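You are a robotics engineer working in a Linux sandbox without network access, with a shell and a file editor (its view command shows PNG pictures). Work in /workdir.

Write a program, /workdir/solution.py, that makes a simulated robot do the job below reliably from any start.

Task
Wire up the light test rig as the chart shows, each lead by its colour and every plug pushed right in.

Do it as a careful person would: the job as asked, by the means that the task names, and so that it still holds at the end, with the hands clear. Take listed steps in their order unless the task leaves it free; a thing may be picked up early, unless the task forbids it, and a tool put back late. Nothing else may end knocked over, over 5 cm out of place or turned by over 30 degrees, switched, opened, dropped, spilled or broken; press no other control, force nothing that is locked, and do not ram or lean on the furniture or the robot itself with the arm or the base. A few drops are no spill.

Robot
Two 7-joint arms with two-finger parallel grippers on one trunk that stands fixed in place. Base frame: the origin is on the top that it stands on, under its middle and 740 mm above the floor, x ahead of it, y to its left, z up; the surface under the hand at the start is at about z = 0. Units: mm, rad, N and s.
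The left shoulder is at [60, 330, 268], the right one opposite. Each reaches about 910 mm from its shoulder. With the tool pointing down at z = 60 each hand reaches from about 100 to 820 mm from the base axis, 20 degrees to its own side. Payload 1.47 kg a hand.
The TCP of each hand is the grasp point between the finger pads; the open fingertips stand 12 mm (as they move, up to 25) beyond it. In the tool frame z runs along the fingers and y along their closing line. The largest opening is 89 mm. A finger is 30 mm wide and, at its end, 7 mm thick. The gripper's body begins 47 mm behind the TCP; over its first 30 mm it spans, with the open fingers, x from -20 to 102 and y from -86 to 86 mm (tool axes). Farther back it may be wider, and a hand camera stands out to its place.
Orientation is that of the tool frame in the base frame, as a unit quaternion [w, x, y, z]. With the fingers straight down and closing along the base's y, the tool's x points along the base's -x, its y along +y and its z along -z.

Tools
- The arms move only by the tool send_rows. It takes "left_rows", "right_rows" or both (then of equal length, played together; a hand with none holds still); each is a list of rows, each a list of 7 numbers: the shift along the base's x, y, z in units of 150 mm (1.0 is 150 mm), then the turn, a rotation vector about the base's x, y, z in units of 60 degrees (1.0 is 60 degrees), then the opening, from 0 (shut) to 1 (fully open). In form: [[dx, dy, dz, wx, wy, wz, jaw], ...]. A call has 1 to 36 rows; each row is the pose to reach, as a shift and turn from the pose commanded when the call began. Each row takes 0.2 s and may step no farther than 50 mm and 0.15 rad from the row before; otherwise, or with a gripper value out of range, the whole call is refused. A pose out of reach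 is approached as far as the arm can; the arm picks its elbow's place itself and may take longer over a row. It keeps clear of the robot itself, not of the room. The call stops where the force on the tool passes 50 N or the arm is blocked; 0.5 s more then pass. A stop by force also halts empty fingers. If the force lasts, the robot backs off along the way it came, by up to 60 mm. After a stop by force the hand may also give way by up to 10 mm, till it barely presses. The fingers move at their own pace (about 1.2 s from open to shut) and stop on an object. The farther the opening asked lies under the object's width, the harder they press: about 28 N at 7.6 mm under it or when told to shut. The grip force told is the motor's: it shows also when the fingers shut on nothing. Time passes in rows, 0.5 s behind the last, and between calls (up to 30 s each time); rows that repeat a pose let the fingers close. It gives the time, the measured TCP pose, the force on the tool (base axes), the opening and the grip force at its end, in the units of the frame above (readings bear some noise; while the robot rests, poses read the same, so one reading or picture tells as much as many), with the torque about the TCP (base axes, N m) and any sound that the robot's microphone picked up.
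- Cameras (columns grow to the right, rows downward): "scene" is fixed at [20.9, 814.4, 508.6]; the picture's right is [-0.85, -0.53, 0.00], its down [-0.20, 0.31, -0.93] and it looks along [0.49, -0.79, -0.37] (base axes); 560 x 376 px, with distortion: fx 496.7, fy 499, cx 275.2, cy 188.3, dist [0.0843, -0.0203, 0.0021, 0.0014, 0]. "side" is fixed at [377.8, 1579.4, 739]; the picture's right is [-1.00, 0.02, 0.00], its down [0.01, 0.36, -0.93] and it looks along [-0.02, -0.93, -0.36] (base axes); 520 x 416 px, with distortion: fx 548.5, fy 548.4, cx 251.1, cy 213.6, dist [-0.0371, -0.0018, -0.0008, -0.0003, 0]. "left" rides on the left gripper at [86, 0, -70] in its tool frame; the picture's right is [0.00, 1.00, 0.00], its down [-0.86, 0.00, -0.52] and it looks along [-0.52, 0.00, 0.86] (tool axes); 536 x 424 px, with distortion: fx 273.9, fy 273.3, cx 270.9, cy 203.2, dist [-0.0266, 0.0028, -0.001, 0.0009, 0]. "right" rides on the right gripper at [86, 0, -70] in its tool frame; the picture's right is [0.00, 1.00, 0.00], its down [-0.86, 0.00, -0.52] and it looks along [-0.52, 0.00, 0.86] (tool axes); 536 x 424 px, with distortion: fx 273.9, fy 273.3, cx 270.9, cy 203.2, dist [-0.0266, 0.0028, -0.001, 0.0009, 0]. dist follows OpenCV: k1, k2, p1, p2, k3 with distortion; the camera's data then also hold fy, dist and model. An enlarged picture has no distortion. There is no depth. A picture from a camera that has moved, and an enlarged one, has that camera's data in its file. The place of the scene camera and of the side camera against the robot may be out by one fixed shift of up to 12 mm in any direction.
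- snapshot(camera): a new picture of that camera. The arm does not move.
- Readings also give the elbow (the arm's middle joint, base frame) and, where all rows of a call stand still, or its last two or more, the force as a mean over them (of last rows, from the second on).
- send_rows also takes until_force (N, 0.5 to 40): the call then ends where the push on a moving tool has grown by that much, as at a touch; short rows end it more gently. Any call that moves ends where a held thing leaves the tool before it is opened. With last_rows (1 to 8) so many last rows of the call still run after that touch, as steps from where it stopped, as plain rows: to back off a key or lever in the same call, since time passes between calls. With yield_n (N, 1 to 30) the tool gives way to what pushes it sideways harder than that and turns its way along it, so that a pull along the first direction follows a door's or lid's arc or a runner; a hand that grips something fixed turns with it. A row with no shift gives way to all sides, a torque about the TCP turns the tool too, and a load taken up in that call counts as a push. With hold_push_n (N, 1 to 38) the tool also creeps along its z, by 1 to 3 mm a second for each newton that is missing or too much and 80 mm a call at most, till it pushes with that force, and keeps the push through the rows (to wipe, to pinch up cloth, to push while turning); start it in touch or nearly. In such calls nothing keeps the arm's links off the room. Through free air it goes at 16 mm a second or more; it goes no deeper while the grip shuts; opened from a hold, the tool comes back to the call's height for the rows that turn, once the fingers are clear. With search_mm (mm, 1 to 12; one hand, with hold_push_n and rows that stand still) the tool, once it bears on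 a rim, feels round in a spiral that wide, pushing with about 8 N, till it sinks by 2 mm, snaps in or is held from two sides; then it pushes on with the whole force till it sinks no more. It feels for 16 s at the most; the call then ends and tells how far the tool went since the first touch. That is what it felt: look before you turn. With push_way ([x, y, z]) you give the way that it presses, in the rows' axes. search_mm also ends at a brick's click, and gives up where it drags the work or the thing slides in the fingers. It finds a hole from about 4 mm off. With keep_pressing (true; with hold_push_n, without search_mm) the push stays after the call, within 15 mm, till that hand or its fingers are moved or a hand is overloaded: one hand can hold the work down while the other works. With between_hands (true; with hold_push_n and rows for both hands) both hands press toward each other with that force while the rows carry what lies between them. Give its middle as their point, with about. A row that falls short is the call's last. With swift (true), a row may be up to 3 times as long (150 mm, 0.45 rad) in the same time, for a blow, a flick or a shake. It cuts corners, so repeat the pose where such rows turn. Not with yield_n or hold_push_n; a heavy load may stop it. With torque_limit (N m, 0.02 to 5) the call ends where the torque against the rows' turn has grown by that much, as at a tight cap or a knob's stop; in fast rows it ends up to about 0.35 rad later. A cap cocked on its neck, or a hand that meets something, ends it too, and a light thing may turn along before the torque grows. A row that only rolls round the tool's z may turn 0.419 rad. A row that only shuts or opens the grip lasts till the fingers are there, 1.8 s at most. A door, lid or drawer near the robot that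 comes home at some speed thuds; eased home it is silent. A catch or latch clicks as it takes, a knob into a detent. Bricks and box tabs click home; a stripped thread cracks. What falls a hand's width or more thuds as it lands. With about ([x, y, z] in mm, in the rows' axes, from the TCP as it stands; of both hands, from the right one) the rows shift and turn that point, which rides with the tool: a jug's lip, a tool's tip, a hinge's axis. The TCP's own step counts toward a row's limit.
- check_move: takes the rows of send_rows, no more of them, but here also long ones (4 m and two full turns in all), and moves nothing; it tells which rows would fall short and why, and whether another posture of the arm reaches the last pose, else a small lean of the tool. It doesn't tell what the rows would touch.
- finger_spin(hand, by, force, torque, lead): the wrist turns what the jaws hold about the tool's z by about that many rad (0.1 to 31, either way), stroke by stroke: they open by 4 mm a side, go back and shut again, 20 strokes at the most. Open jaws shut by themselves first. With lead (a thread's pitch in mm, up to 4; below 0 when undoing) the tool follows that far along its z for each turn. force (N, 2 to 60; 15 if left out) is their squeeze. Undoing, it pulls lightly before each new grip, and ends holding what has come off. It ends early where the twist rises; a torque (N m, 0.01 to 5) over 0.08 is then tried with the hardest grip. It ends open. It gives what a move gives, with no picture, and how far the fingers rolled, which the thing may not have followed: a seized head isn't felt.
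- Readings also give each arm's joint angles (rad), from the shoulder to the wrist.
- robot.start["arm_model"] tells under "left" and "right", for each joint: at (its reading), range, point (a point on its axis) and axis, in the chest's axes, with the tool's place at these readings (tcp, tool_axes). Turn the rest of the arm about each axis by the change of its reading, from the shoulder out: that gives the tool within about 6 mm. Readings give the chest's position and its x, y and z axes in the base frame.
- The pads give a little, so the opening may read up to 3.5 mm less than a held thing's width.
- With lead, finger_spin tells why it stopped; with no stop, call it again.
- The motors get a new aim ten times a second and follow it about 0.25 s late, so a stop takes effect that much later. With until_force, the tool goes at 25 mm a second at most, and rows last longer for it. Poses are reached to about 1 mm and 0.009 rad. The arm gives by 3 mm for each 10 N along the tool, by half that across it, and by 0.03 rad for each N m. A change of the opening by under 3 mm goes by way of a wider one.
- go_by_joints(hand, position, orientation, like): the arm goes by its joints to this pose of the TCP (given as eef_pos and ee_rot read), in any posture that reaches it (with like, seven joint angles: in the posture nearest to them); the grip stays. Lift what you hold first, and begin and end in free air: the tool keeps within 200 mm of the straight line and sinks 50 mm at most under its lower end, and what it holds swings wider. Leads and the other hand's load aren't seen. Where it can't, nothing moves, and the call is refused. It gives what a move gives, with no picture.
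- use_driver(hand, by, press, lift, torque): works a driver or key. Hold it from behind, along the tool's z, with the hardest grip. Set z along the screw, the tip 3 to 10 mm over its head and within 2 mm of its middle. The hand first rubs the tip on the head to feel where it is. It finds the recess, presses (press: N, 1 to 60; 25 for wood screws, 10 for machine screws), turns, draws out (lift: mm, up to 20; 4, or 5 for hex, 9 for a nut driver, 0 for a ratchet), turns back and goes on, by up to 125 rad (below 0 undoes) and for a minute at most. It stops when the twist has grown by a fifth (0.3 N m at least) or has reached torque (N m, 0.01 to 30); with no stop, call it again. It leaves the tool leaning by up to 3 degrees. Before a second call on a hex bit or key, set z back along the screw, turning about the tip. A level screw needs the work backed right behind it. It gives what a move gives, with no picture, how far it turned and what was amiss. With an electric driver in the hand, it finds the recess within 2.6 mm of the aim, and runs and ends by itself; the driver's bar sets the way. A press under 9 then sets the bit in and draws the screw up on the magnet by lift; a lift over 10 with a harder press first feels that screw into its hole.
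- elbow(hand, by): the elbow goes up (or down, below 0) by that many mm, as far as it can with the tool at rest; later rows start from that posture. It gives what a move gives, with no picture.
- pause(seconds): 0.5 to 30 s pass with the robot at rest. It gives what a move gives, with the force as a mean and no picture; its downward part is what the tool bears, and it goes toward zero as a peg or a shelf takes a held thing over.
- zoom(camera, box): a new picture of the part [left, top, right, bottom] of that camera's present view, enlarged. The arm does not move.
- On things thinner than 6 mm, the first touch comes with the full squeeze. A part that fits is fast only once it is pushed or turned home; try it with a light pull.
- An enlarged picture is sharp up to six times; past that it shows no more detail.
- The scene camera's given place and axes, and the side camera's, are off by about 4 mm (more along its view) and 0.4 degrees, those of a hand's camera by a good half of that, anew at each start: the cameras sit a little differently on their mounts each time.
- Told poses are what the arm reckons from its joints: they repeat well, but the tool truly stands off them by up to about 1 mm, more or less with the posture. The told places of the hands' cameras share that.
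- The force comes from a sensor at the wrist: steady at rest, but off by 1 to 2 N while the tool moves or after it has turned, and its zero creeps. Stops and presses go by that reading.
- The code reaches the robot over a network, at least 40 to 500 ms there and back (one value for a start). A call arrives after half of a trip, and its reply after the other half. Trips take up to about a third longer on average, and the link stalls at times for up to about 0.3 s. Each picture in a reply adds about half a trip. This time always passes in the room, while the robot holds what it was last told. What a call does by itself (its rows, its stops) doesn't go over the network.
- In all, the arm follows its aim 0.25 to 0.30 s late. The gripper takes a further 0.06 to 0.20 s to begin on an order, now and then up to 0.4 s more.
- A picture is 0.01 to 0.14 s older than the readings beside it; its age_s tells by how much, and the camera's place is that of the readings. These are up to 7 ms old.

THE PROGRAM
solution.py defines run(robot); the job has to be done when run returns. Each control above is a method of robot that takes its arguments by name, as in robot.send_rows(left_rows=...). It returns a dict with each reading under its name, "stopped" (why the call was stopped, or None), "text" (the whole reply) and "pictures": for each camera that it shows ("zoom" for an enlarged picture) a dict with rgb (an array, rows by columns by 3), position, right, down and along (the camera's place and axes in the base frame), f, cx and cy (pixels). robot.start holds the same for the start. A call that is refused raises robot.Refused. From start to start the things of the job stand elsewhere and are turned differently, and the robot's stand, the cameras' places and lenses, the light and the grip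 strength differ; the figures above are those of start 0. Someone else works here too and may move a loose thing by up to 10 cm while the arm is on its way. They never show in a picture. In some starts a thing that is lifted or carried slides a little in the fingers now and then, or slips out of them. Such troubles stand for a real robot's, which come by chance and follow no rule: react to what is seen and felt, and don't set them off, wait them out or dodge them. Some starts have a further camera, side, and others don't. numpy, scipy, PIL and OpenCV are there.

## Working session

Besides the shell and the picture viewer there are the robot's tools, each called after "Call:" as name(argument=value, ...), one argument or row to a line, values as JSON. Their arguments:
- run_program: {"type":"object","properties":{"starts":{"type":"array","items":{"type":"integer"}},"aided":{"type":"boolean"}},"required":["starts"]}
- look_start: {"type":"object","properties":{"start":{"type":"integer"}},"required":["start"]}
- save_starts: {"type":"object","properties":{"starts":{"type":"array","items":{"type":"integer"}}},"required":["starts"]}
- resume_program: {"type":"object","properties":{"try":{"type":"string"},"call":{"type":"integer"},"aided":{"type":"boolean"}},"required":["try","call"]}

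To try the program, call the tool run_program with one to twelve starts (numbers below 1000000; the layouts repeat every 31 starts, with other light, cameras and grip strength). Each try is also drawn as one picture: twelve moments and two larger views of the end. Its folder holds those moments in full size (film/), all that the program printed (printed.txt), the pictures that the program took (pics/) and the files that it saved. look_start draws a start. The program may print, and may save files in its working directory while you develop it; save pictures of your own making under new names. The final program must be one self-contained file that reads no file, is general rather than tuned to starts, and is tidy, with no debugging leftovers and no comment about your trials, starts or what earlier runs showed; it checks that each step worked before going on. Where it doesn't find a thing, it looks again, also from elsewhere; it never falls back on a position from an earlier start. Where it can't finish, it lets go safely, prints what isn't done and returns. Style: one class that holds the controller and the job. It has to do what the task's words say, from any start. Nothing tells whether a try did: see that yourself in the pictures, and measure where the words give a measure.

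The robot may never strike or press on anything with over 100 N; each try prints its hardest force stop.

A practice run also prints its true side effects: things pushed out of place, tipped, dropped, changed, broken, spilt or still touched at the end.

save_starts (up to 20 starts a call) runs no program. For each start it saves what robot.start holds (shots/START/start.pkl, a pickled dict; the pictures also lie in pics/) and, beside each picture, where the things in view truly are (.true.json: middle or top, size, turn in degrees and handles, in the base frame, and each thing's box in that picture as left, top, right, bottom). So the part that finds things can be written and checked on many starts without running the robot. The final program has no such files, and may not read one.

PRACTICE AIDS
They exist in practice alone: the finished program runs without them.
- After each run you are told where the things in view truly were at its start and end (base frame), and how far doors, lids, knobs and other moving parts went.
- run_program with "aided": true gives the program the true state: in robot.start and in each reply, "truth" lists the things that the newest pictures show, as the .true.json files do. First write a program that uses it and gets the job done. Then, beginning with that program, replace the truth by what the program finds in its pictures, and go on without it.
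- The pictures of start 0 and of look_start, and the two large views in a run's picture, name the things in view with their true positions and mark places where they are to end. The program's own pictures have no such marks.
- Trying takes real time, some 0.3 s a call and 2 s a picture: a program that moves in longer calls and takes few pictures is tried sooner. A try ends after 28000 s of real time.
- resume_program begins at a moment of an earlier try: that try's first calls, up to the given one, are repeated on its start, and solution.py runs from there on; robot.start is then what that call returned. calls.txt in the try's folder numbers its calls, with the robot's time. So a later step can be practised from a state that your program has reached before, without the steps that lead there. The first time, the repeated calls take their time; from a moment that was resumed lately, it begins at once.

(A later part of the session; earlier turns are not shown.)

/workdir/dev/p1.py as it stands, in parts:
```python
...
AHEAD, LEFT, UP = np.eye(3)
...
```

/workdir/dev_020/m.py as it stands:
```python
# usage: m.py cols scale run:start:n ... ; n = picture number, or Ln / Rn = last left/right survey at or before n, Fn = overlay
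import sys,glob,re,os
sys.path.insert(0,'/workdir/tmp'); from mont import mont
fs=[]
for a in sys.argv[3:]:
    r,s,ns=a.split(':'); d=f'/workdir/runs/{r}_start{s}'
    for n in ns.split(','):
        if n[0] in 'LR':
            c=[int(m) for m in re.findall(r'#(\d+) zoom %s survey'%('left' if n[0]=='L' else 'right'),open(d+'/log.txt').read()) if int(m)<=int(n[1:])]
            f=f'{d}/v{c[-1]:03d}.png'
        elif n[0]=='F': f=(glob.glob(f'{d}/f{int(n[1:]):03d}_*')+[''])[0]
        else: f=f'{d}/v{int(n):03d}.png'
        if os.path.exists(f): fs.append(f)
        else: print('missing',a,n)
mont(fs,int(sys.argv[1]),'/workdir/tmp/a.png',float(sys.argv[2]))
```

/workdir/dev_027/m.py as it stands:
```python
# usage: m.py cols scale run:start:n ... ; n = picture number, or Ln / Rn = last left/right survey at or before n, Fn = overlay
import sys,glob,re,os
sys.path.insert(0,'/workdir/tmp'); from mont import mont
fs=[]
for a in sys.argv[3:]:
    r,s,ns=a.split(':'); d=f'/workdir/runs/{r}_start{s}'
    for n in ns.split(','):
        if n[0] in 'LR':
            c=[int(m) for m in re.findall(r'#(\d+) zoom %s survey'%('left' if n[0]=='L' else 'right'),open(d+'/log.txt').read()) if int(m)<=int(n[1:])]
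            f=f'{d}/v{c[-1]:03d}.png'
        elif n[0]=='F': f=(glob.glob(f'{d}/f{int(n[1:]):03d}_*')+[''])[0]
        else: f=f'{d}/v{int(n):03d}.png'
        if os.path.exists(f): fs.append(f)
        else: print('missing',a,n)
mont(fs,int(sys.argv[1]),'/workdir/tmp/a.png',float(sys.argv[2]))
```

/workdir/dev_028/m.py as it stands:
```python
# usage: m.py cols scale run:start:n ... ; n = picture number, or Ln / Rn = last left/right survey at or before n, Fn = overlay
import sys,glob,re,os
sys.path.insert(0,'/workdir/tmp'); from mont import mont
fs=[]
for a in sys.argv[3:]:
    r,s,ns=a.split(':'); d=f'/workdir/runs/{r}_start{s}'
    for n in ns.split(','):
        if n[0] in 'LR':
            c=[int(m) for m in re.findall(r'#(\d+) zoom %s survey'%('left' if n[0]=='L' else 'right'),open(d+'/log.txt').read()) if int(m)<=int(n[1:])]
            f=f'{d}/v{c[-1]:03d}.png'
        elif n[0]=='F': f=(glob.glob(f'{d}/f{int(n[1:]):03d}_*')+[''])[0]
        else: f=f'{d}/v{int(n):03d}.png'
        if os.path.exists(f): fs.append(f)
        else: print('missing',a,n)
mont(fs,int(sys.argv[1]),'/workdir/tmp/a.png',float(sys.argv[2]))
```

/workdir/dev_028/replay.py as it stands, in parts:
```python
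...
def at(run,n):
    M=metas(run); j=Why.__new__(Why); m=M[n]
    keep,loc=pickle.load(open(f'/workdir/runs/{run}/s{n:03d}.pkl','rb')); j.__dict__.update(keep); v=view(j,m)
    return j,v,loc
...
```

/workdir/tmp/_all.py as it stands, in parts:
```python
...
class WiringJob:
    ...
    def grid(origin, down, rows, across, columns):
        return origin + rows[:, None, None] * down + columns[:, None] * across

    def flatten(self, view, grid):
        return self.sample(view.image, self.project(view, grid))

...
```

View /workdir/tmp/a.png

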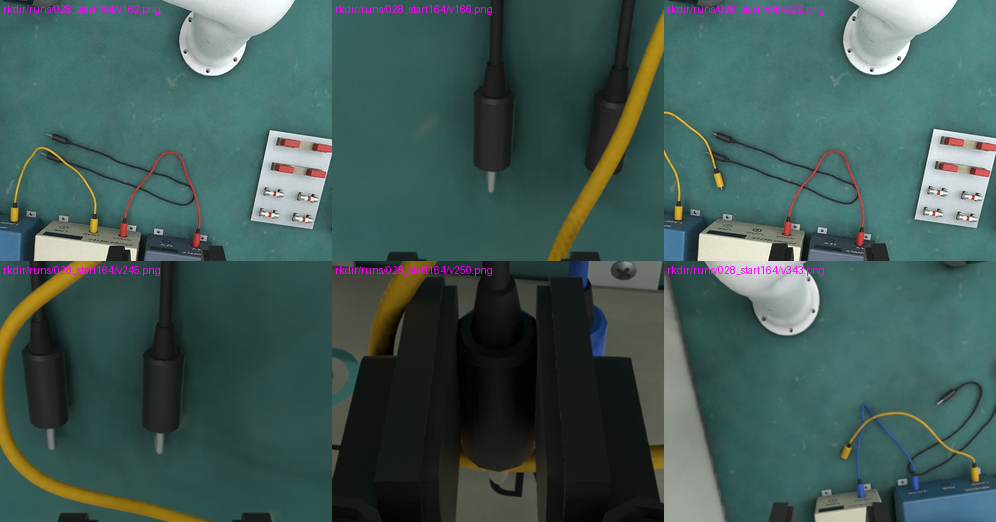

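Call:
run_program(
  starts=[166,164,168,76,46,71,125,187,133,222,193,72],
  aided=true,
)

```text
start 166: the program ran to its end; ended at 692 s after 314 calls; force stops 0; side effects: none; picture: runs/029_start166/film.png
truly, at the start (base frame, mm): red lead middle [225.0, -292.0, 3.0]; red plug middle [214.0, -185.0, 7.0], turned -6.0 degrees; red plug middle [254.0, -189.0, 7.0], turned -5.0 degrees; yellow lead middle [333.0, 135.0, 4.0]; yellow plug middle [350.0, 26.0, 7.0], turned -161.0 degrees; yellow plug middle [386.0, 47.0, 7.0], turned -159.0 degrees; blue lead middle [387.0, -284.0, 3.0]; blue plug middle [374.0, -176.0, 7.0], turned 178.0 degrees; blue plug middle [414.0, -179.0, 7.0], turned -4.0 degrees; black lead middle [289.0, 147.0, 3.0]; black plug middle [190.0, 11.0, 7.0], turned -30.0 degrees; black plug middle [227.0, -9.0, 7.0], turned -29.0 degrees; cartridge fuse middle [374.0, 404.0, 19.0], turned -90.0 degrees; cartridge fuse middle [329.0, 404.0, 19.0], turned -90.0 degrees; red link plug middle [275.0, 408.0, 26.0], turned -90.0 degrees
truly, at the end (base frame, mm): red lead middle [343.0, 186.0, 24.0]; red plug middle [441.0, 260.0, 42.0], turned 165.0 degrees; red plug middle [441.0, 110.0, 42.0], turned 97.0 degrees; yellow lead middle [347.0, -25.0, 21.0]; yellow plug middle [441.0, -110.0, 42.0], turned -86.0 degrees; yellow plug middle [441.0, 50.0, 42.0], turned 87.0 degrees; blue lead middle [349.0, -286.0, 24.0]; blue plug middle [443.0, -340.0, 42.0], turned 90.0 degrees; blue plug middle [443.0, -230.0, 42.0], turned 89.0 degrees; black lead middle [395.0, -204.0, 31.0]; black plug middle [443.0, -400.0, 42.0], turned -89.0 degrees; black plug middle [443.0, -10.0, 42.0], turned 90.0 degrees
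Setback: something is in the fingers' way beside the yellow plug.
Setback: something is in the fingers' way beside the yellow plug.

start 164: the program ran to its end; ended at 665 s after 328 calls; force stops 0; side effects: none; picture: runs/029_start164/film.png
truly, at the start (base frame, mm): red lead middle [222.0, -44.0, 3.0]; red plug middle [154.0, 39.0, 7.0], turned -151.0 degrees; red plug middle [189.0, 58.0, 7.0], turned 29.0 degrees; yellow lead middle [416.0, 122.0, 3.0]; yellow plug middle [380.0, 22.0, 7.0], turned -9.0 degrees; yellow plug middle [419.0, 16.0, 7.0], turned -179.0 degrees; blue lead middle [316.0, -143.0, 3.0]; blue plug middle [271.0, -44.0, 7.0], turned -165.0 degrees; blue plug middle [309.0, -34.0, 7.0], turned 13.0 degrees; black lead middle [338.0, 216.0, 2.0]; black plug middle [283.0, 57.0, 7.0], turned -12.0 degrees; black plug middle [322.0, 49.0, 7.0], turned -13.0 degrees; cartridge fuse middle [373.0, 504.0, 19.0], turned -90.0 degrees; cartridge fuse middle [328.0, 504.0, 19.0], turned -90.0 degrees; red link plug middle [275.0, 508.0, 26.0], turned -90.0 degrees; red link plug middle [225.0, 508.0, 26.0], turned -90.0 degrees
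truly, at the end (base frame, mm): red lead middle [343.0, 285.0, 23.0]; red plug middle [441.0, 360.0, 42.0], turned -90.0 degrees; red plug middle [440.0, 210.0, 43.0], turned 115.0 degrees; yellow lead middle [353.0, 68.0, 28.0]; yellow plug middle [441.0, 150.0, 43.0], turned 80.0 degrees; yellow plug middle [441.0, -10.0, 42.0], turned 90.0 degrees; blue lead middle [340.0, -186.0, 23.0]; blue plug middle [443.0, -130.0, 42.0], turned -92.0 degrees; blue plug middle [443.0, -240.0, 42.0], turned -93.0 degrees; black lead middle [325.0, -107.0, 16.0]; black plug middle [443.0, -300.0, 42.0], turned 87.0 degrees; black plug middle [443.0, 90.0, 42.0], turned 84.0 degrees
Setback: something is in the fingers' way beside the black lead.

start 168: the program ran to its end; ended at 748 s after 308 calls; force stops 0; side effects: none; picture: runs/029_start168/film.png
truly, at the start (base frame, mm): red lead middle [273.0, -309.0, 3.0]; red plug middle [195.0, -235.0, 7.0], turned 35.0 degrees; red plug middle [228.0, -212.0, 7.0], turned 36.0 degrees; yellow lead middle [307.0, 49.0, 3.0]; yellow plug middle [295.0, -57.0, 7.0], turned 5.0 degrees; yellow plug middle [335.0, -54.0, 7.0], turned -165.0 degrees; blue lead middle [374.0, -281.0, 5.0]; blue plug middle [328.0, -192.0, 7.0], turned -149.0 degrees; blue plug middle [362.0, -171.0, 7.0], turned -148.0 degrees; black lead middle [241.0, 31.0, 2.0]; black plug middle [227.0, -137.0, 7.0], turned 2.0 degrees; black plug middle [267.0, -136.0, 7.0], turned 2.0 degrees; cartridge fuse middle [323.0, 404.0, 19.0], turned -90.0 degrees
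truly, at the end (base frame, mm): red lead middle [293.0, 187.0, 23.0]; red plug middle [391.0, 260.0, 42.0], turned -104.0 degrees; red plug middle [391.0, 110.0, 42.0], turned 89.0 degrees; yellow lead middle [326.0, -22.0, 29.0]; yellow plug middle [391.0, -110.0, 42.0], turned 86.0 degrees; yellow plug middle [391.0, 50.0, 43.0], turned -79.0 degrees; blue lead middle [303.0, -295.0, 22.0]; blue plug middle [393.0, -340.0, 42.0], turned 89.0 degrees; blue plug middle [393.0, -230.0, 42.0], turned -90.0 degrees; black lead middle [265.0, -204.0, 18.0]; black plug middle [393.0, -400.0, 42.0], turned -77.0 degrees; black plug middle [393.0, -10.0, 42.0], turned 86.0 degrees

start 76: the program ran to its end; ended at 742 s after 339 calls; force stops 0; side effects: none; picture: runs/029_start76/film.png
truly, at the start (base frame, mm): red lead middle [126.0, -55.0, 3.0]; red plug middle [168.0, 44.0, 7.0], turned -35.0 degrees; red plug middle [201.0, 21.0, 7.0], turned -34.0 degrees; yellow lead middle [367.0, 236.0, 3.0]; yellow plug middle [360.0, 131.0, 7.0], turned 6.0 degrees; yellow plug middle [400.0, 133.0, 7.0], turned -179.0 degrees; blue lead middle [422.0, -135.0, 3.0]; blue plug middle [397.0, -37.0, 7.0], turned -159.0 degrees; blue plug middle [434.0, -23.0, 7.0], turned 21.0 degrees; black lead middle [340.0, 331.0, 3.0]; black plug middle [247.0, 188.0, 7.0], turned -27.0 degrees; black plug middle [283.0, 176.0, 7.0], turned 162.0 degrees; red link plug middle [275.0, 558.0, 26.0], turned -90.0 degrees; cartridge fuse middle [374.0, 554.0, 19.0], turned -90.0 degrees; cartridge fuse middle [329.0, 554.0, 19.0], turned -90.0 degrees; red link plug middle [225.0, 558.0, 26.0], turned -90.0 degrees
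truly, at the end (base frame, mm): red lead middle [346.0, 344.0, 23.0]; red plug middle [441.0, 410.0, 42.0], turned 92.0 degrees; red plug middle [441.0, 260.0, 43.0], turned 96.0 degrees; yellow lead middle [360.0, 119.0, 24.0]; yellow plug middle [441.0, 200.0, 43.0], turned 70.0 degrees; yellow plug middle [441.0, 40.0, 42.0], turned 73.0 degrees; blue lead middle [351.0, -137.0, 21.0]; blue plug middle [443.0, -190.0, 42.0], turned 89.0 degrees; blue plug middle [443.0, -80.0, 42.0], turned -111.0 degrees; black lead middle [353.0, -41.0, 18.0]; black plug middle [443.0, 140.0, 42.0], turned -88.0 degrees; black plug middle [443.0, -250.0, 42.0], turned -91.0 degrees
Setback: something is in the fingers' way beside the black plug.
Setback: something is in the fingers' way beside the black plug.

start 46: the program ran to its end; ended at 613 s after 284 calls; force stops 0; side effects: none; picture: runs/029_start46/film.png
truly, at the start (base frame, mm): red lead middle [100.0, -179.0, 3.0]; red plug middle [93.0, -73.0, 7.0], turned -8.0 degrees; red plug middle [133.0, -77.0, 7.0], turned -7.0 degrees; yellow lead middle [284.0, 110.0, 3.0]; yellow plug middle [255.0, 7.0, 7.0], turned -5.0 degrees; yellow plug middle [295.0, 4.0, 7.0], turned 177.0 degrees; blue lead middle [273.0, -281.0, 3.0]; blue plug middle [273.0, -172.0, 7.0], turned 171.0 degrees; blue plug middle [313.0, -179.0, 7.0], turned -11.0 degrees; black lead middle [206.0, 77.0, 2.0]; black plug middle [197.0, -60.0, 7.0], turned -39.0 degrees; black plug middle [229.0, -85.0, 7.0], turned -39.0 degrees; cartridge fuse middle [274.0, 454.0, 19.0], turned -90.0 degrees
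truly, at the end (base frame, mm): red lead middle [243.0, 236.0, 24.0]; red plug middle [341.0, 310.0, 43.0], turned -114.0 degrees; red plug middle [341.0, 160.0, 43.0], turned 98.0 degrees; yellow lead middle [259.0, 20.0, 23.0]; yellow plug middle [341.0, 100.0, 42.0], turned 87.0 degrees; yellow plug middle [341.0, -60.0, 43.0], turned 11.0 degrees; blue lead middle [249.0, -236.0, 22.0]; blue plug middle [343.0, -290.0, 42.0], turned -107.0 degrees; blue plug middle [343.0, -180.0, 42.0], turned -93.0 degrees; black lead middle [217.0, -164.0, 16.0]; black plug middle [343.0, -350.0, 42.0], turned -88.0 degrees; black plug middle [343.0, 40.0, 42.0], turned 85.0 degrees

start 71: the program ran to its end; ended at 1019 s after 482 calls; force stops 0; side effects: none; picture: runs/029_start71/film.png
truly, at the start (base frame, mm): red lead middle [222.0, -44.0, 3.0]; red plug middle [154.0, 39.0, 7.0], turned -151.0 degrees; red plug middle [189.0, 58.0, 7.0], turned 28.0 degrees; yellow lead middle [416.0, 122.0, 3.0]; yellow plug middle [380.0, 22.0, 7.0], turned -9.0 degrees; yellow plug middle [419.0, 15.0, 7.0], turned -179.0 degrees; blue lead middle [316.0, -143.0, 3.0]; blue plug middle [271.0, -44.0, 7.0], turned -165.0 degrees; blue plug middle [309.0, -34.0, 7.0], turned 13.0 degrees; black lead middle [338.0, 216.0, 2.0]; black plug middle [283.0, 57.0, 7.0], turned -12.0 degrees; black plug middle [322.0, 48.0, 7.0], turned -13.0 degrees
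truly, at the end (base frame, mm): red lead middle [343.0, 286.0, 24.0]; red plug middle [441.0, 360.0, 42.0], turned 89.0 degrees; red plug middle [441.0, 210.0, 42.0], turned 96.0 degrees; yellow lead middle [358.0, 72.0, 23.0]; yellow plug middle [441.0, 150.0, 42.0], turned 35.0 degrees; yellow plug middle [441.0, -10.0, 42.0], turned -72.0 degrees; blue lead middle [340.0, -182.0, 22.0]; blue plug middle [443.0, -130.0, 42.0], turned -87.0 degrees; blue plug middle [443.0, -240.0, 42.0], turned 87.0 degrees; black lead middle [319.0, -116.0, 16.0]; black plug middle [443.0, -300.0, 42.0], turned 92.0 degrees; black plug middle [443.0, 90.0, 42.0], turned 85.0 degrees
Setback: the fingers did not close on the black lead alone.

start 125: the program ran to its end; ended at 743 s after 346 calls; force stops 0; side effects: none; picture: runs/029_start125/film.png
truly, at the start (base frame, mm): red lead middle [191.0, -207.0, 3.0]; red plug middle [210.0, -102.0, 7.0], turned -22.0 degrees; red plug middle [248.0, -116.0, 7.0], turned -21.0 degrees; yellow lead middle [413.0, 216.0, 3.0]; yellow plug middle [359.0, 126.0, 7.0], turned -25.0 degrees; yellow plug middle [395.0, 109.0, 7.0], turned -24.0 degrees; blue lead middle [301.0, -199.0, 3.0]; blue plug middle [345.0, -99.0, 7.0], turned 147.0 degrees; blue plug middle [378.0, -122.0, 7.0], turned -35.0 degrees; black lead middle [275.0, 208.0, 2.0]; black plug middle [306.0, 42.0, 7.0], turned 17.0 degrees; black plug middle [344.0, 54.0, 7.0], turned 17.0 degrees
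truly, at the end (base frame, mm): red lead middle [343.0, 239.0, 26.0]; red plug middle [441.0, 310.0, 42.0], turned -82.0 degrees; red plug middle [441.0, 160.0, 42.0], turned 90.0 degrees; yellow lead middle [363.0, 16.0, 25.0]; yellow plug middle [441.0, 100.0, 42.0], turned 97.0 degrees; yellow plug middle [441.0, -60.0, 42.0], turned 87.0 degrees; blue lead middle [340.0, -228.0, 22.0]; blue plug middle [443.0, -180.0, 42.0], turned -88.0 degrees; blue plug middle [443.0, -290.0, 42.0], turned 61.0 degrees; black lead middle [314.0, -158.0, 13.0]; black plug middle [443.0, -350.0, 42.0], turned 89.0 degrees; black plug middle [443.0, 40.0, 42.0], turned 128.0 degrees

start 187: the program ran to its end; ended at 919 s after 379 calls; force stops 0; side effects: none; picture: runs/029_start187/film.png
truly, at the start (base frame, mm): red lead middle [191.0, -207.0, 3.0]; red plug middle [210.0, -102.0, 7.0], turned -22.0 degrees; red plug middle [248.0, -116.0, 7.0], turned -21.0 degrees; yellow lead middle [413.0, 216.0, 3.0]; yellow plug middle [359.0, 126.0, 7.0], turned -25.0 degrees; yellow plug middle [395.0, 109.0, 7.0], turned -24.0 degrees; blue lead middle [301.0, -199.0, 3.0]; blue plug middle [345.0, -99.0, 7.0], turned 147.0 degrees; blue plug middle [378.0, -122.0, 7.0], turned -35.0 degrees; black lead middle [275.0, 208.0, 2.0]; black plug middle [306.0, 42.0, 7.0], turned 17.0 degrees; black plug middle [344.0, 54.0, 7.0], turned 17.0 degrees; cartridge fuse middle [373.0, 454.0, 19.0], turned -90.0 degrees; cartridge fuse middle [328.0, 454.0, 19.0], turned -90.0 degrees; red link plug middle [275.0, 458.0, 26.0], turned -90.0 degrees; red link plug middle [225.0, 458.0, 26.0], turned -90.0 degrees
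truly, at the end (base frame, mm): red lead middle [344.0, 234.0, 22.0]; red plug middle [441.0, 310.0, 42.0], turned -89.0 degrees; red plug middle [441.0, 160.0, 43.0], turned 98.0 degrees; yellow lead middle [361.0, 17.0, 22.0]; yellow plug middle [441.0, 100.0, 42.0], turned 90.0 degrees; yellow plug middle [441.0, -60.0, 42.0], turned 95.0 degrees; blue lead middle [340.0, -236.0, 22.0]; blue plug middle [443.0, -180.0, 42.0], turned -89.0 degrees; blue plug middle [443.0, -290.0, 42.0], turned 90.0 degrees; black lead middle [316.0, -154.0, 18.0]; black plug middle [443.0, -350.0, 42.0], turned -90.0 degrees; black plug middle [443.0, 40.0, 42.0], turned 92.0 degrees
Setback: something is in the fingers' way beside the black plug.

start 133: the program ran to its end; ended at 964 s after 407 calls; force stops 0; side effects: none; picture: runs/029_start133/film.png
truly, at the start (base frame, mm): red lead middle [222.0, -44.0, 3.0]; red plug middle [154.0, 39.0, 7.0], turned -151.0 degrees; red plug middle [189.0, 58.0, 7.0], turned 29.0 degrees; yellow lead middle [416.0, 122.0, 3.0]; yellow plug middle [380.0, 22.0, 7.0], turned -9.0 degrees; yellow plug middle [419.0, 16.0, 7.0], turned -179.0 degrees; blue lead middle [316.0, -143.0, 3.0]; blue plug middle [271.0, -44.0, 7.0], turned -165.0 degrees; blue plug middle [309.0, -34.0, 7.0], turned 13.0 degrees; black lead middle [338.0, 216.0, 2.0]; black plug middle [283.0, 57.0, 7.0], turned -12.0 degrees; black plug middle [322.0, 49.0, 7.0], turned -13.0 degrees; cartridge fuse middle [373.0, 504.0, 19.0], turned -90.0 degrees; cartridge fuse middle [328.0, 504.0, 19.0], turned -90.0 degrees; red link plug middle [275.0, 508.0, 26.0], turned -90.0 degrees
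truly, at the end (base frame, mm): red lead middle [343.0, 285.0, 23.0]; red plug middle [441.0, 360.0, 42.0], turned -82.0 degrees; red plug middle [441.0, 210.0, 42.0], turned 88.0 degrees; yellow lead middle [356.0, 75.0, 21.0]; yellow plug middle [441.0, 150.0, 42.0], turned -125.0 degrees; yellow plug middle [441.0, -10.0, 42.0], turned -89.0 degrees; blue lead middle [340.0, -186.0, 24.0]; blue plug middle [443.0, -130.0, 42.0], turned -88.0 degrees; blue plug middle [443.0, -240.0, 42.0], turned -88.0 degrees; black lead middle [325.0, -112.0, 15.0]; black plug middle [443.0, -300.0, 42.0], turned 92.0 degrees; black plug middle [443.0, 90.0, 42.0], turned 95.0 degrees
Setback: something is in the fingers' way beside the black plug.
Setback: something is in the fingers' way beside the black plug.

start 222: the program ran to its end; ended at 647 s after 310 calls; force stops 0; side effects: none; picture: runs/029_start222/film.png
truly, at the start (base frame, mm): red lead middle [193.0, -145.0, 3.0]; red plug middle [137.0, -54.0, 7.0], turned 20.0 degrees; red plug middle [175.0, -39.0, 7.0], turned 21.0 degrees; yellow lead middle [282.0, 194.0, 3.0]; yellow plug middle [263.0, 89.0, 7.0], turned 0.0 degrees; yellow plug middle [303.0, 89.0, 7.0], turned -170.0 degrees; blue lead middle [307.0, -106.0, 3.0]; blue plug middle [255.0, -14.0, 7.0], turned -153.0 degrees; blue plug middle [291.0, 4.0, 7.0], turned 27.0 degrees; black lead middle [211.0, 283.0, 2.0]; black plug middle [124.0, 139.0, 7.0], turned -25.0 degrees; black plug middle [160.0, 123.0, 7.0], turned -25.0 degrees; cartridge fuse middle [274.0, 504.0, 19.0], turned -90.0 degrees; cartridge fuse middle [229.0, 504.0, 19.0], turned -90.0 degrees; cartridge fuse middle [274.0, 576.0, 19.0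], turned -90.0 degrees; red link plug middle [175.0, 508.0, 26.0], turned -90.0 degrees
truly, at the end (base frame, mm): red lead middle [243.0, 285.0, 23.0]; red plug middle [341.0, 360.0, 42.0], turned -109.0 degrees; red plug middle [341.0, 210.0, 43.0], turned 97.0 degrees; yellow lead middle [259.0, 72.0, 22.0]; yellow plug middle [341.0, 150.0, 42.0], turned -88.0 degrees; yellow plug middle [341.0, -10.0, 42.0], turned -90.0 degrees; blue lead middle [250.0, -189.0, 22.0]; blue plug middle [343.0, -240.0, 42.0], turned 96.0 degrees; blue plug middle [343.0, -130.0, 42.0], turned -96.0 degrees; black lead middle [214.0, -104.0, 17.0]; black plug middle [343.0, -300.0, 42.0], turned 88.0 degrees; black plug middle [343.0, 90.0, 42.0], turned 88.0 degrees

start 193: the program ran to its end; ended at 852 s after 418 calls; force stops 0; side effects: none; picture: runs/029_start193/film.png
truly, at the start (base frame, mm): red lead middle [181.0, -155.0, 3.0]; red plug middle [175.0, -48.0, 7.0], turned -8.0 degrees; red plug middle [215.0, -54.0, 7.0], turned -8.0 degrees; yellow lead middle [418.0, 285.0, 3.0]; yellow plug middle [382.0, 190.0, 7.0], turned -20.0 degrees; yellow plug middle [420.0, 176.0, 7.0], turned -10.0 degrees; blue lead middle [417.0, -199.0, 3.0]; blue plug middle [378.0, -100.0, 7.0], turned -163.0 degrees; blue plug middle [416.0, -88.0, 7.0], turned 17.0 degrees; black lead middle [310.0, 146.0, 2.0]; black plug middle [315.0, -22.0, 7.0], turned 8.0 degrees; black plug middle [354.0, -17.0, 7.0], turned 8.0 degrees; cartridge fuse middle [374.0, 454.0, 19.0], turned -90.0 degrees; cartridge fuse middle [329.0, 454.0, 19.0], turned -90.0 degrees; red link plug middle [275.0, 458.0, 26.0], turned -90.0 degrees
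truly, at the end (base frame, mm): red lead middle [343.0, 236.0, 23.0]; red plug middle [441.0, 310.0, 42.0], turned 82.0 degrees; red plug middle [441.0, 160.0, 42.0], turned 94.0 degrees; yellow lead middle [358.0, 38.0, 29.0]; yellow plug middle [441.0, -60.0, 42.0], turned -78.0 degrees; yellow plug middle [441.0, 100.0, 42.0], turned 95.0 degrees; blue lead middle [351.0, -238.0, 20.0]; blue plug middle [443.0, -290.0, 42.0], turned -86.0 degrees; blue plug middle [443.0, -180.0, 42.0], turned 87.0 degrees; black lead middle [390.0, -138.0, 20.0]; black plug middle [443.0, 40.0, 42.0], turned 92.0 degrees; black plug middle [443.0, -350.0, 42.0], turned 93.0 degrees
Setback: stopped in row 3 (left hand): the force on the tool changed by as much as was asked; the commanded pose now lies on the row's line, as far along as the tool got.
Setback: stopped in row 3 (left hand): the force on the tool changed by as much as was asked; the commanded pose now lies on the row's line, as far along as the tool got.

start 72: the program ran to its end; ended at 679 s after 319 calls; force stops 0; side effects: none; picture: runs/029_start72/film.png
truly, at the start (base frame, mm): red lead middle [247.0, -267.0, 3.0]; red plug middle [259.0, -160.0, 7.0], turned -18.0 degrees; red plug middle [297.0, -172.0, 7.0], turned -17.0 degrees; yellow lead middle [344.0, 78.0, 3.0]; yellow plug middle [374.0, -24.0, 7.0], turned 27.0 degrees; yellow plug middle [410.0, -6.0, 7.0], turned 24.0 degrees; blue lead middle [307.0, -155.0, 3.0]; blue plug middle [275.0, -56.0, 7.0], turned 148.0 degrees; blue plug middle [309.0, -77.0, 7.0], turned -31.0 degrees; black lead middle [286.0, 195.0, 2.0]; black plug middle [231.0, 35.0, 7.0], turned -12.0 degrees; black plug middle [270.0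, 27.0, 7.0], turned -12.0 degrees
truly, at the end (base frame, mm): red lead middle [344.0, 240.0, 23.0]; red plug middle [441.0, 310.0, 42.0], turned -84.0 degrees; red plug middle [441.0, 160.0, 42.0], turned -93.0 degrees; yellow lead middle [353.0, 20.0, 27.0]; yellow plug middle [441.0, 100.0, 42.0], turned 89.0 degrees; yellow plug middle [441.0, -60.0, 42.0], turned 90.0 degrees; blue lead middle [351.0, -263.0, 22.0]; blue plug middle [443.0, -180.0, 42.0], turned 104.0 degrees; blue plug middle [443.0, -290.0, 42.0], turned -89.0 degrees; black lead middle [316.0, -155.0, 18.0]; black plug middle [443.0, -350.0, 42.0], turned -96.0 degrees; black plug middle [443.0, 40.0, 42.0], turned 88.0 degrees
Setback: something is in the fingers' way beside the black plug.
Setback: something is in the fingers' way beside the black plug.
Setback: the black plug is not where it was seen.
```

```bash
cd /workdir; rm -rf dev_029; cp -r dev dev_029; python3 dev/sum.py 029 193 71 133 | cut -c1-220; grep -E "heard:[^']*(pop|thud)|left the" runs/029_start*/log.txt | cut -c1-230
```

```text
== 029_start71
#33 plan left red [152 35 6] [155 29 7 120 6 0] 1 24 z7.5 H69/0.09 S75 PT10.4(-0.2 0.3)
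#58 plan right red [203 170 6] [206 176 7 -115 6 0] 3 24 z7.5 H69/-0.3 S86 PT10.8(0.08 1.4)
#85 plan left blue [309 -33 6] [311 -40 7 105 6 0] 9 22 z7.5 H72/-0.13 S66 PT15.1(-0.6 0.6)
#112 plan left blue [267 -47 6] [266 -54 7 85 6 0] 8 19 z7.5 H69/0.4 S71 PT14.6(-0.4 1.0)
#136 plan right yellow [377 19 6] [378 26 7 -100 6 0] 4 24 z7.5 #142 hoist [416.0 13.0 6.9] [273.1 -44.9 0.00] -98.77 H70/-0.7 S87 PT11.7(-0.3 0.5)
#162 plan right yellow [272 10 6] [275 16 7 -115 6 0] 6 23 z7.5 H74/-0.3 S80 PT11.1(-0.3 0.7)
#186 clear right black [281 55 6] [290 100 4 -99 0 0] (46 -1) 0
#205 plan right black [254 115 6] [247 115 7 -5 6 0] 10 19 z7.5 H69/-0.9 S68 PT15.8(-0.7 1.0)
#226 clear left black [318 38 6] [310 104 4 -5 0 0] (70 -77) 0 #232 SETBACK the fingers did not close on the black lead alone #237 idle 1 #243 idle 2 #249 idle 3 1T0.1 3T0.0 4T0.5 5F0.0 6T-0. 8T0.6 9T0.0 10T-0.
#324 plan right black [453 -299 42] [432 -299 41 -0 6 0] 10 0 <pop#330> #330 hoist [317.0 67.0 6.9] [228.1 30.1 0.00] 60 H64/-0.4 S68 PT16.4(-0.11 0.5)
#353 plan right black [453 -299 42] [432 -299 41 -0 6 0] 10 0 <pop#359> #359 hoist [317.0 67.0 6.9] [228.1 30.1 0.00] 60 H63/0.9 S68 PT14.4(-0.6 1.3)
#382 clear left black [317 67 6] [275 60 4 47 0 0] (93 -39) 0
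#397 plan right black [275 23 6] [268 22 7 5 6 0] 5 13 z7.5 H59/-0.8 S63 PT16.0(-0.5 1.0) 1T-0. 3T0.0 4T0.0 5T0.6 6T-0. 8T0.7 9T0.0 10T-0. 
 t=1019.4 (1449
== 029_start133
#31 plan left red [153 35 6] [157 29 7 120 6 0] 1 24 z7.5 H70/-0.6 S72 PT10.4(0.6 0.4)
#55 plan right red [204 166 6] [207 172 7 -115 6 0] 3 24 z7.5 H68/0.12 S83 PT8.3(0.3 0.4)
#78 plan left blue [308 -36 6] [309 -43 7 105 6 0] 9 22 z7.5 H72/-0.4 S64 PT15.0(0.5 0.4)
#100 plan left blue [266 -51 6] [265 -58 7 85 6 0] 8 19 z7.5 H70/-0.6 S68 PT14.6(0.8 0.9)
#121 plan right yellow [378 19 6] [379 26 7 -100 6 0] 4 24 z7.5 #127 hoist [417.5 16.0 6.9] [275.3 -45.0 0.00] -99.51 H66/-0.08 S83 PT8.6(0.3 0.7)
#147 clear right yellow [273 11 6] [271 5 7 -110 6 0] (-6 0) 0 z7.5 <thud#163>
#166 plan right yellow [246 10 6] [240 13 7 -30 6 0] 6 15 z7.5 H72/-0.08 S74 PT8.9(-0.2 1.0)
#187 clear right black [284 55 6] [292 100 4 -99 0 0] (46 -0) 0
#206 plan right black [240 70 6] [233 71 7 -15 6 0] 10 21 z7.5 H65/-0.01 S62 PT13.1(0.7 0.16)
#229 plan left black [321 44 6] [320 37 7 85 6 0] 5 19 z- #232 SETBACK something is in the fingers' way beside the black plug
#238 plan left black [321 44 6] [320 37 7 85 6 0] 5 19 z- #241 SETBACK something is in the fingers' way beside the black plug
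#247 plan right black [455 -300 42] [434 -300 41 0 6 0] 10 0 <pop#253> #253 hoist [321.5 46.0 6.9] [260.3 -15.0 0.00] 60 H64/1.2 S62 PT12.9(-0.3 0.18)
#275 plan right black [455 -299 42] [434 -299 41 0 6 0] 10 0 <pop#281> #281 hoist [344.0 38.5 6.9] [260.3 -15.0 0.00] 60 H60/0.08 S62 PT13.1(-0.01 0.4)
#303 clear left black [344 38 6] [273 62 4 43 0 0] (81 -61) 0
#320 plan right black [270 29 6] [263 28 7 10 6 0] 5 13 z7.5 H60/-0.07 S59 PT13.4(0.08 -0.2) 1T0.0 3T-0. 4T0.2 5T-0. 6T-0. 8T-0. 9T-0. 10T0.1 
 t=964.3 (1464
== 029_start193
#33 plan left blue [377 -99 6] [378 -106 7 105 6 0] 9 24 z7.5 #39 hoist [414.5 -87.5 6.9] [291.2 -120.6 0.00] 106.69 H74/-1.1 S64 PT12.7(-0.03 1.0)
#59 plan left blue [287 -165 6] [290 -171 7 120 6 0] 8 23 z7.5 H69/-0.6 S65 PT13.1(-0.4 1.2)
#83 plan right yellow [383 191 6] [385 198 7 -110 6 0] 6 28 z7.5 #89 hoist [420.5 176.5 6.9] [215.3 119.2 0.00] -109.98 H76/-0.4 S74 PT9.2(-0.3 0.7)
#110 plan left yellow [221 121 6] [221 113 7 90 6 0] 4 20 z7.5 H70/-0.5 S84 PT9.4(0.08 0.7)
#131 plan left red [173 -42 6] [172 -49 7 85 6 0] 1 23 z7.5 H72/-1.3 S74 PT10.6(0.2 0.7)
#152 plan right red [269 43 6] [270 50 7 -100 6 0] 3 21 z7.5 H67/-0.01 S83 PT9.4(-0.5 1.3)
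#176 plan right black [353 -11 6] [351 -4 7 -80 6 0] 10 23 z7.5 H67/-0.3 S55 PT13.5(-0.2 0.3)
#197 clear left black [296 -33 6] [317 9 4 57 0 0] (46 -174) 0 #206 SETBACK stopped in row 3 (left hand): the force on the tool changed by as much as was asked; the commanded pose now lies on the row's line, as far along
#214 clear left black [291 -42 6] [303 3 4 61 0 0] (46 -165) 0 #222 SETBACK stopped in row 3 (left hand): the force on the tool changed by as much as was asked; the commanded pose now lies on the row's line, as far along
#299 plan right yellow [345 -39 6] [341 -33 7 -55 6 0] 6 15 z7.5 H75/3.1 S73 PT9.3(-0.5 0.8)
#322 plan right black [287 -53 6] [288 -46 7 -105 6 0] 5 22 z7.5 H61/-0.3 S65 PT14.1(-0.17 0.6) 1T0.5 3T0.1 4T1.4 5T0.1 6T0.5 8T0.3 9T0.2 10T0.4 
 t=851.9 (1160
runs/029_start125/log.txt:#232 t=495.1 (813) right draw_out n=11 [404.7 -348.9 40.6 -0.11 6.0 0.01] F[0.10 0.00 0.00] w14.0 q[-1.0 -0.20 1.0 2.8 0.5 0.4 2.8] ['heard: pop']
runs/029_start133/log.txt:#163 t=370.6 (621) right park<let_go n=15 [190.3 -9.6 548.8 -0.00 0.11 -0.11] F[-0.3 -0.20 0.00] w24.4 q[1.1 -0.10 0.10 1.1 0.00 2.1 -2.0] ['heard: thud']
runs/029_start133/log.txt:#253 t=573.8 (908) right draw_out n=11 [404.9 -300.5 41.2 -0.01 5.8 -0.2] F[0.10 0.10 -0.20] w13.6 q[-1.1 -0.3 1.3 2.7 0.7 0.5 2.7] ['heard: pop']
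runs/029_start133/log.txt:#281 t=670.8 (1057) right draw_out n=11 [404.3 -299.3 40.9 -0.2 5.8 0.01] F[0.3 0.10 0.20] w13.6 q[-1.1 -0.3 1.3 2.7 0.7 0.5 2.7] ['heard: pop']
runs/029_start187/log.txt:#159 t=349.8 (575) left draw_out n=11 [402.7 310.8 41.0 0.11 6.0 -0.01] F[0.3 -0.10 0.00] w14.1 q[-1.0 -0.3 1.2 2.8 0.6 0.5 2.8] ['heard: pop']
runs/029_start187/log.txt:#233 t=546.9 (892) right draw_out n=11 [405.8 -350.1 40.4 0.11 6.1 -0.01] F[0.10 0.10 -0.20] w14.1 q[-1.0 -0.20 1.0 2.8 0.5 0.4 2.7] ['heard: pop']
runs/029_start187/log.txt:#267 t=663.6 (1072) right draw_out n=11 [405.5 -349.5 40.6 0.3 6.0 -0.02] F[0.4 -0.10 0.00] w13.7 q[-1.0 -0.20 1.0 2.8 0.5 0.4 2.7] ['heard: pop']
runs/029_start193/log.txt:#225 t=492.1 (779) left park<let_go n=14 [251.2 42.2 548.1 83.0 -0.2 -0.10] F[0.00 0.3 0.00] w24.8 q[0.9 -0.10 0.10 1.1 0.00 2.1 -0.7] ['heard: pop']
runs/029_start71/log.txt:#330 t=646.2 (907) right draw_out n=11 [402.1 -299.6 40.2 -0.01 6.1 -0.11] F[0.10 0.00 0.00] w13.9 q[-1.0 -0.3 1.3 2.8 0.7 0.5 2.7] ['heard: pop']
runs/029_start71/log.txt:#359 t=743.5 (1055) right draw_out n=11 [402.5 -299.4 41.1 -0.00 6.0 0.00] F[0.3 0.10 0.20] w13.9 q[-1.0 -0.3 1.3 2.8 0.7 0.5 2.7] ['heard: pop']
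runs/029_start76/log.txt:#89 t=170.1 (273) right park<let_go n=16 [185.6 -21.4 562.2 -0.06 -10.0 6.0] F[0.8 0.4 -0.5] w25.3 q[0.8 -0.10 0.20 1.1 0.3 2.2 -2.0] ['heard: thud']
```

```bash
cd /workdir && python3 dev/sum.py 029 76 | cut -c1-200 | head -6; grep -B9 -A5 '^#89 ' runs/029_start76/log.txt | sed -E 's/ t=[^ ]+ \([0-9]+\)//' | cut -c1-190; grep -B4 -A4 '^#163 ' runs/029_start133/log.txt | sed -E 's/ t=[^ ]+ \([0-9]+\)//' | cut -c1-190; grep -B5 -A1 '^#225 ' runs/029_start193/log.txt | sed -E 's/ t=[^ ]+ \([0-9]+\)//' | cut -c1-190;  python3 dev/m.py 3 0.62 029:76:L88,L92 029:133:L147,L166 029:193:L197,L214
```

```text
== 029_start76
#33 plan left red [167 38 6] [162 32 7 55 6 0] 1 26 z7.5 H70/-0.4 S76 PT11.6(-0.4 1.0)
#57 clear right red [239 187 6] [250 231 4 -103 0 0] (46 -1) 0
#74 clear right red [312 164 6] [314 158 7 -75 6 0] (-6 0) 0 z7.5 <thud#89>
#92 plan right red [233 187 6] [228 192 7 -50 6 0] 3 16 z7.5 H71/-0.9 S87 PT12.6(-0.17 1.8)
#113 plan right yellow [359 128 6] [358 135 7 -85 6 0] 4 19 z7.5 #119 hoist [399.5 131.5 6.9] [273.9 74.6 0.00] -84.06 H71/-0.4 S86 PT11.4(-0.2 2.0)
#80 right set_opening<shut<pinch_plug n=1 [316.9 159.8 7.8 -74.7 6.1 -0.09] F[0.20 0.10 0.3] w13.4 q 
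#81 right carry<lay_down n=3 [315.9 164.2 52.6 -74.7 6.1 -0.09] F[0.00 0.10 -0.3] w13.4 q 
#82 right carry<lay_down n=3 [286.5 186.6 52.1 -52.2 6.2 -0.16] F[-1.2 0.7 0.10] w13.4 q 
#83 right carry<lay_down n=3 [258.2 209.1 51.4 -29.8 6.0 -0.19] F[-1.3 0.9 -0.3] w13.4 q 
#84 right carry<lay_down n=3 [229.3 232.1 52.1 -7.4 6.2 -0.17] F[-1.2 0.9 0.00] w13.4 q 
#85 right carry<lay_down n=1 [219.6 239.1 52.0 -0.01 6.1 -0.11] F[-0.20 0.5 -0.4] w13.4 q 
#86 right lower_onto<lay_down n=1 [217.5 239.1 29.3 -0.11 6.2 0.01] F[-0.4 0.5 -0.10] w13.4 q 
#87 right lower_onto<lay_down n=5 [220.1 239.0 11.1 -0.00 6.1 0.00] F[0.00 0.10 0.00] w13.4 q 
#88 right set_opening n=1 [219.8 240.1 11.2 -0.00 6.1 0.00] F[-0.20 -0.10 0.20] w25.6 q 
#89 right park<let_go n=16 [185.6 -21.4 562.2 -0.06 -10.0 6.0] F[0.8 0.4 -0.5] w25.3 q[0.8 -0.10 0.20 1.1 0.3 2.2 -2.0] ['heard: thud']
#90 right swing<park<let_go n=0 [288.1 -271.6 571.2 -8.4 -18.1 -0.05] F[1.6 0.20 -0.4] w25.6 q[0.20 -0.10 -0.10 0.9 0.20 2.6 -2.8] 
#91 zoom left survey_bench 
#92 zoom right survey_bench 
   * bench (blue [396.5 -39.5] 110.00 1.46) (blue [434.0 -26.0] 110.00 1.45) (red [233.0 187.0] -50.00 1.43) (yellow [399.5 131.5] -80.00 1.37) (yellow [359.0 128.5] -85.00 1.36) (black [284
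   * plan right red [233.0 187.0 6.9] [228.5 192.4 7.5 -50.0 6.0 0.00] 3 16.95
#159 right carry<lay_down n=3 [236.1 29.2 51.1 -0.01 6.2 -0.11] F[0.4 0.20 -0.3] w14.0 q 
#160 right lower_onto<lay_down n=1 [233.7 30.1 28.5 -0.12 6.2 -0.11] F[0.5 0.20 0.10] w14.0 q 
#161 right lower_onto<lay_down n=5 [236.4 29.9 10.9 -0.12 6.2 -0.11] F[0.4 -0.10 -0.10] w14.0 q 
#162 right set_opening n=1 [235.6 30.4 10.9 -0.12 6.2 -0.11] F[-0.10 -0.10 0.10] w24.8 q 
#163 right park<let_go n=15 [190.3 -9.6 548.8 -0.00 0.11 -0.11] F[-0.3 -0.20 0.00] w24.4 q[1.1 -0.10 0.10 1.1 0.00 2.1 -2.0] ['heard: thud']
#164 right swing<park<let_go n=0 [288.0 -271.4 571.5 -8.2 -18.0 0.2] F[0.10 0.10 0.10] w24.4 q[0.20 -0.10 -0.10 0.9 0.20 2.6 -2.8] 
#165 zoom left survey_bench 
#166 zoom right survey_bench 
   * bench (yellow [246.5 10.0] -30.00 1.53) (black [284.0 55.0] -100.00 1.16) (black [323.0 46.0] -100.00 1.13) (yellow [284.0 131.5] -175.00 0.59)
#221 left carry<lay_down n=3 [302.9 3.2 50.9 60.9 -0.00 0.00] F[0.00 -0.10 -0.5] w3.0 q 
#222 left carry<lay_down n=3 [288.8 -5.3 57.0 83.5 0.4 -0.5] F[3.0 1.4 -0.6] w3.0 q ['stopped in row 3 (left hand): the force on the tool changed by as much as was asked; the commanded pose 
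   * SETBACK stopped in row 3 (left hand): the force on the tool changed by as much as was asked; the commanded pose now lies on the row's line, as far along as the tool got
#223 left let_go n=3 [288.9 -5.4 15.3 83.4 0.4 -0.5] F[3.0 1.6 0.4] w3.0 q 
#224 left set_opening<let_go n=1 [289.5 -5.6 15.3 83.3 0.4 -0.7] F[3.4 0.9 0.5] w25.2 q 
#225 left park<let_go n=14 [251.2 42.2 548.1 83.0 -0.2 -0.10] F[0.00 0.3 0.00] w24.8 q[0.9 -0.10 0.10 1.1 0.00 2.1 -0.7] ['heard: pop']
#226 left swing<park<let_go n=0 [288.0 271.5 570.7 8.1 -18.0 0.12] F[0.00 -0.3 0.8] w24.8 q[0.3 -0.10 -0.20 0.9 0.10 2.6 -2.7] 
```

View /workdir/tmp/a.png

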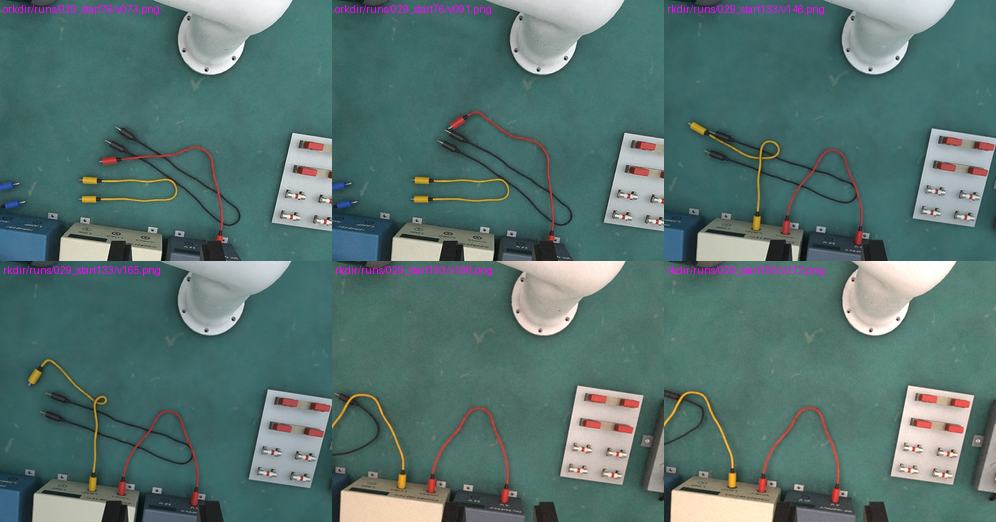

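```bash
cd /workdir && grep -E '\* bench' runs/029_start71/log.txt | tail -9 | cut -c1-200; python3 - <<'EOF'
import cv2,re,numpy as np
L=open('/workdir/runs/029_start71/log.txt').read()
ns=[int(n) for n in re.findall(r'#(\d+) zoom left survey',L) if 220<int(n)<330]; print(ns)
exec(open('/workdir/dev/replay.py').read())
ims=[]
for n in ns:
    j,v,loc=at('029_start71',n)
    g=j.grid(np.array([240,-40,6.9]),AHEAD,np.arange(0,200,0.5),LEFT,np.arange(0,200,0.5))
    ims.append(np.clip(np.nan_to_num(np.exp(j.flatten(v,g))-4),0,255).astype(np.uint8)[...,::-1])
cv2.imwrite('/workdir/tmp/a.png',cv2.resize(np.hstack(ims),None,fx=0.6,fy=0.6,interpolation=cv2.INTER_AREA))
EOF
```

```text
   * bench (black [254.0 115.0] -5.00 1.29) (black [318.5 38.5] -95.00 0.85) (yellow [333.5 61.0] -10.00 0.66) (yellow [333.5 73.0] 25.00 0.66) (yellow [311.0 80.5] -170.00 0.65) (yellow [411.5 140.5]
   * bench (black [318.5 38.5] -95.00 0.85) (yellow [312.5 80.5] -175.00 0.69) (yellow [333.5 61.0] -5.00 0.69) (yellow [411.5 140.5] 175.00 0.61) (black [431.0 209.5] -145.00 0.57)
   * bench (yellow [312.5 58.0] 175.00 0.76) (yellow [330.5 76.0] 5.00 0.70) (yellow [348.5 47.5] -70.00 0.66) (yellow [411.5 140.5] 175.00 0.61)
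   * bench (yellow [314.0 59.5] 170.00 0.74) (yellow [350.0 50.5] -20.00 0.72) (yellow [330.5 77.5] 5.00 0.65) (yellow [413.0 -18.5] -175.00 0.64) (yellow [411.5 146.5] 175.00 0.64)
   * bench (yellow [351.5 52.0] -20.00 0.81) (yellow [327.5 65.5] -125.00 0.76) (yellow [416.0 -12.5] -175.00 0.66) (yellow [420.5 -2.0] -175.00 0.66)
   * bench (black [317.0 67.0] 145.00 0.75) (yellow [330.5 77.5] 5.00 0.68) (yellow [350.0 49.0] -20.00 0.66) (yellow [411.5 142.0] 170.00 0.57)
   * bench (black [317.0 67.0] 145.00 0.76) (yellow [333.5 73.0] 30.00 0.70) (yellow [348.5 50.5] -75.00 0.69) (yellow [413.0 142.0] 170.00 0.58)
   * bench (black [317.0 67.0] 145.00 0.75) (yellow [348.5 50.5] -75.00 0.69) (yellow [330.5 77.5] 5.00 0.68) (yellow [408.5 140.5] 175.00 0.57)
   * bench (black [275.0 23.5] 5.00 1.29) (yellow [326.0 64.0] -125.00 0.62) (yellow [410.0 140.5] 175.00 0.57) (yellow [311.0 80.5] -175.00 0.57)
[225, 236, 239, 245, 322]
```

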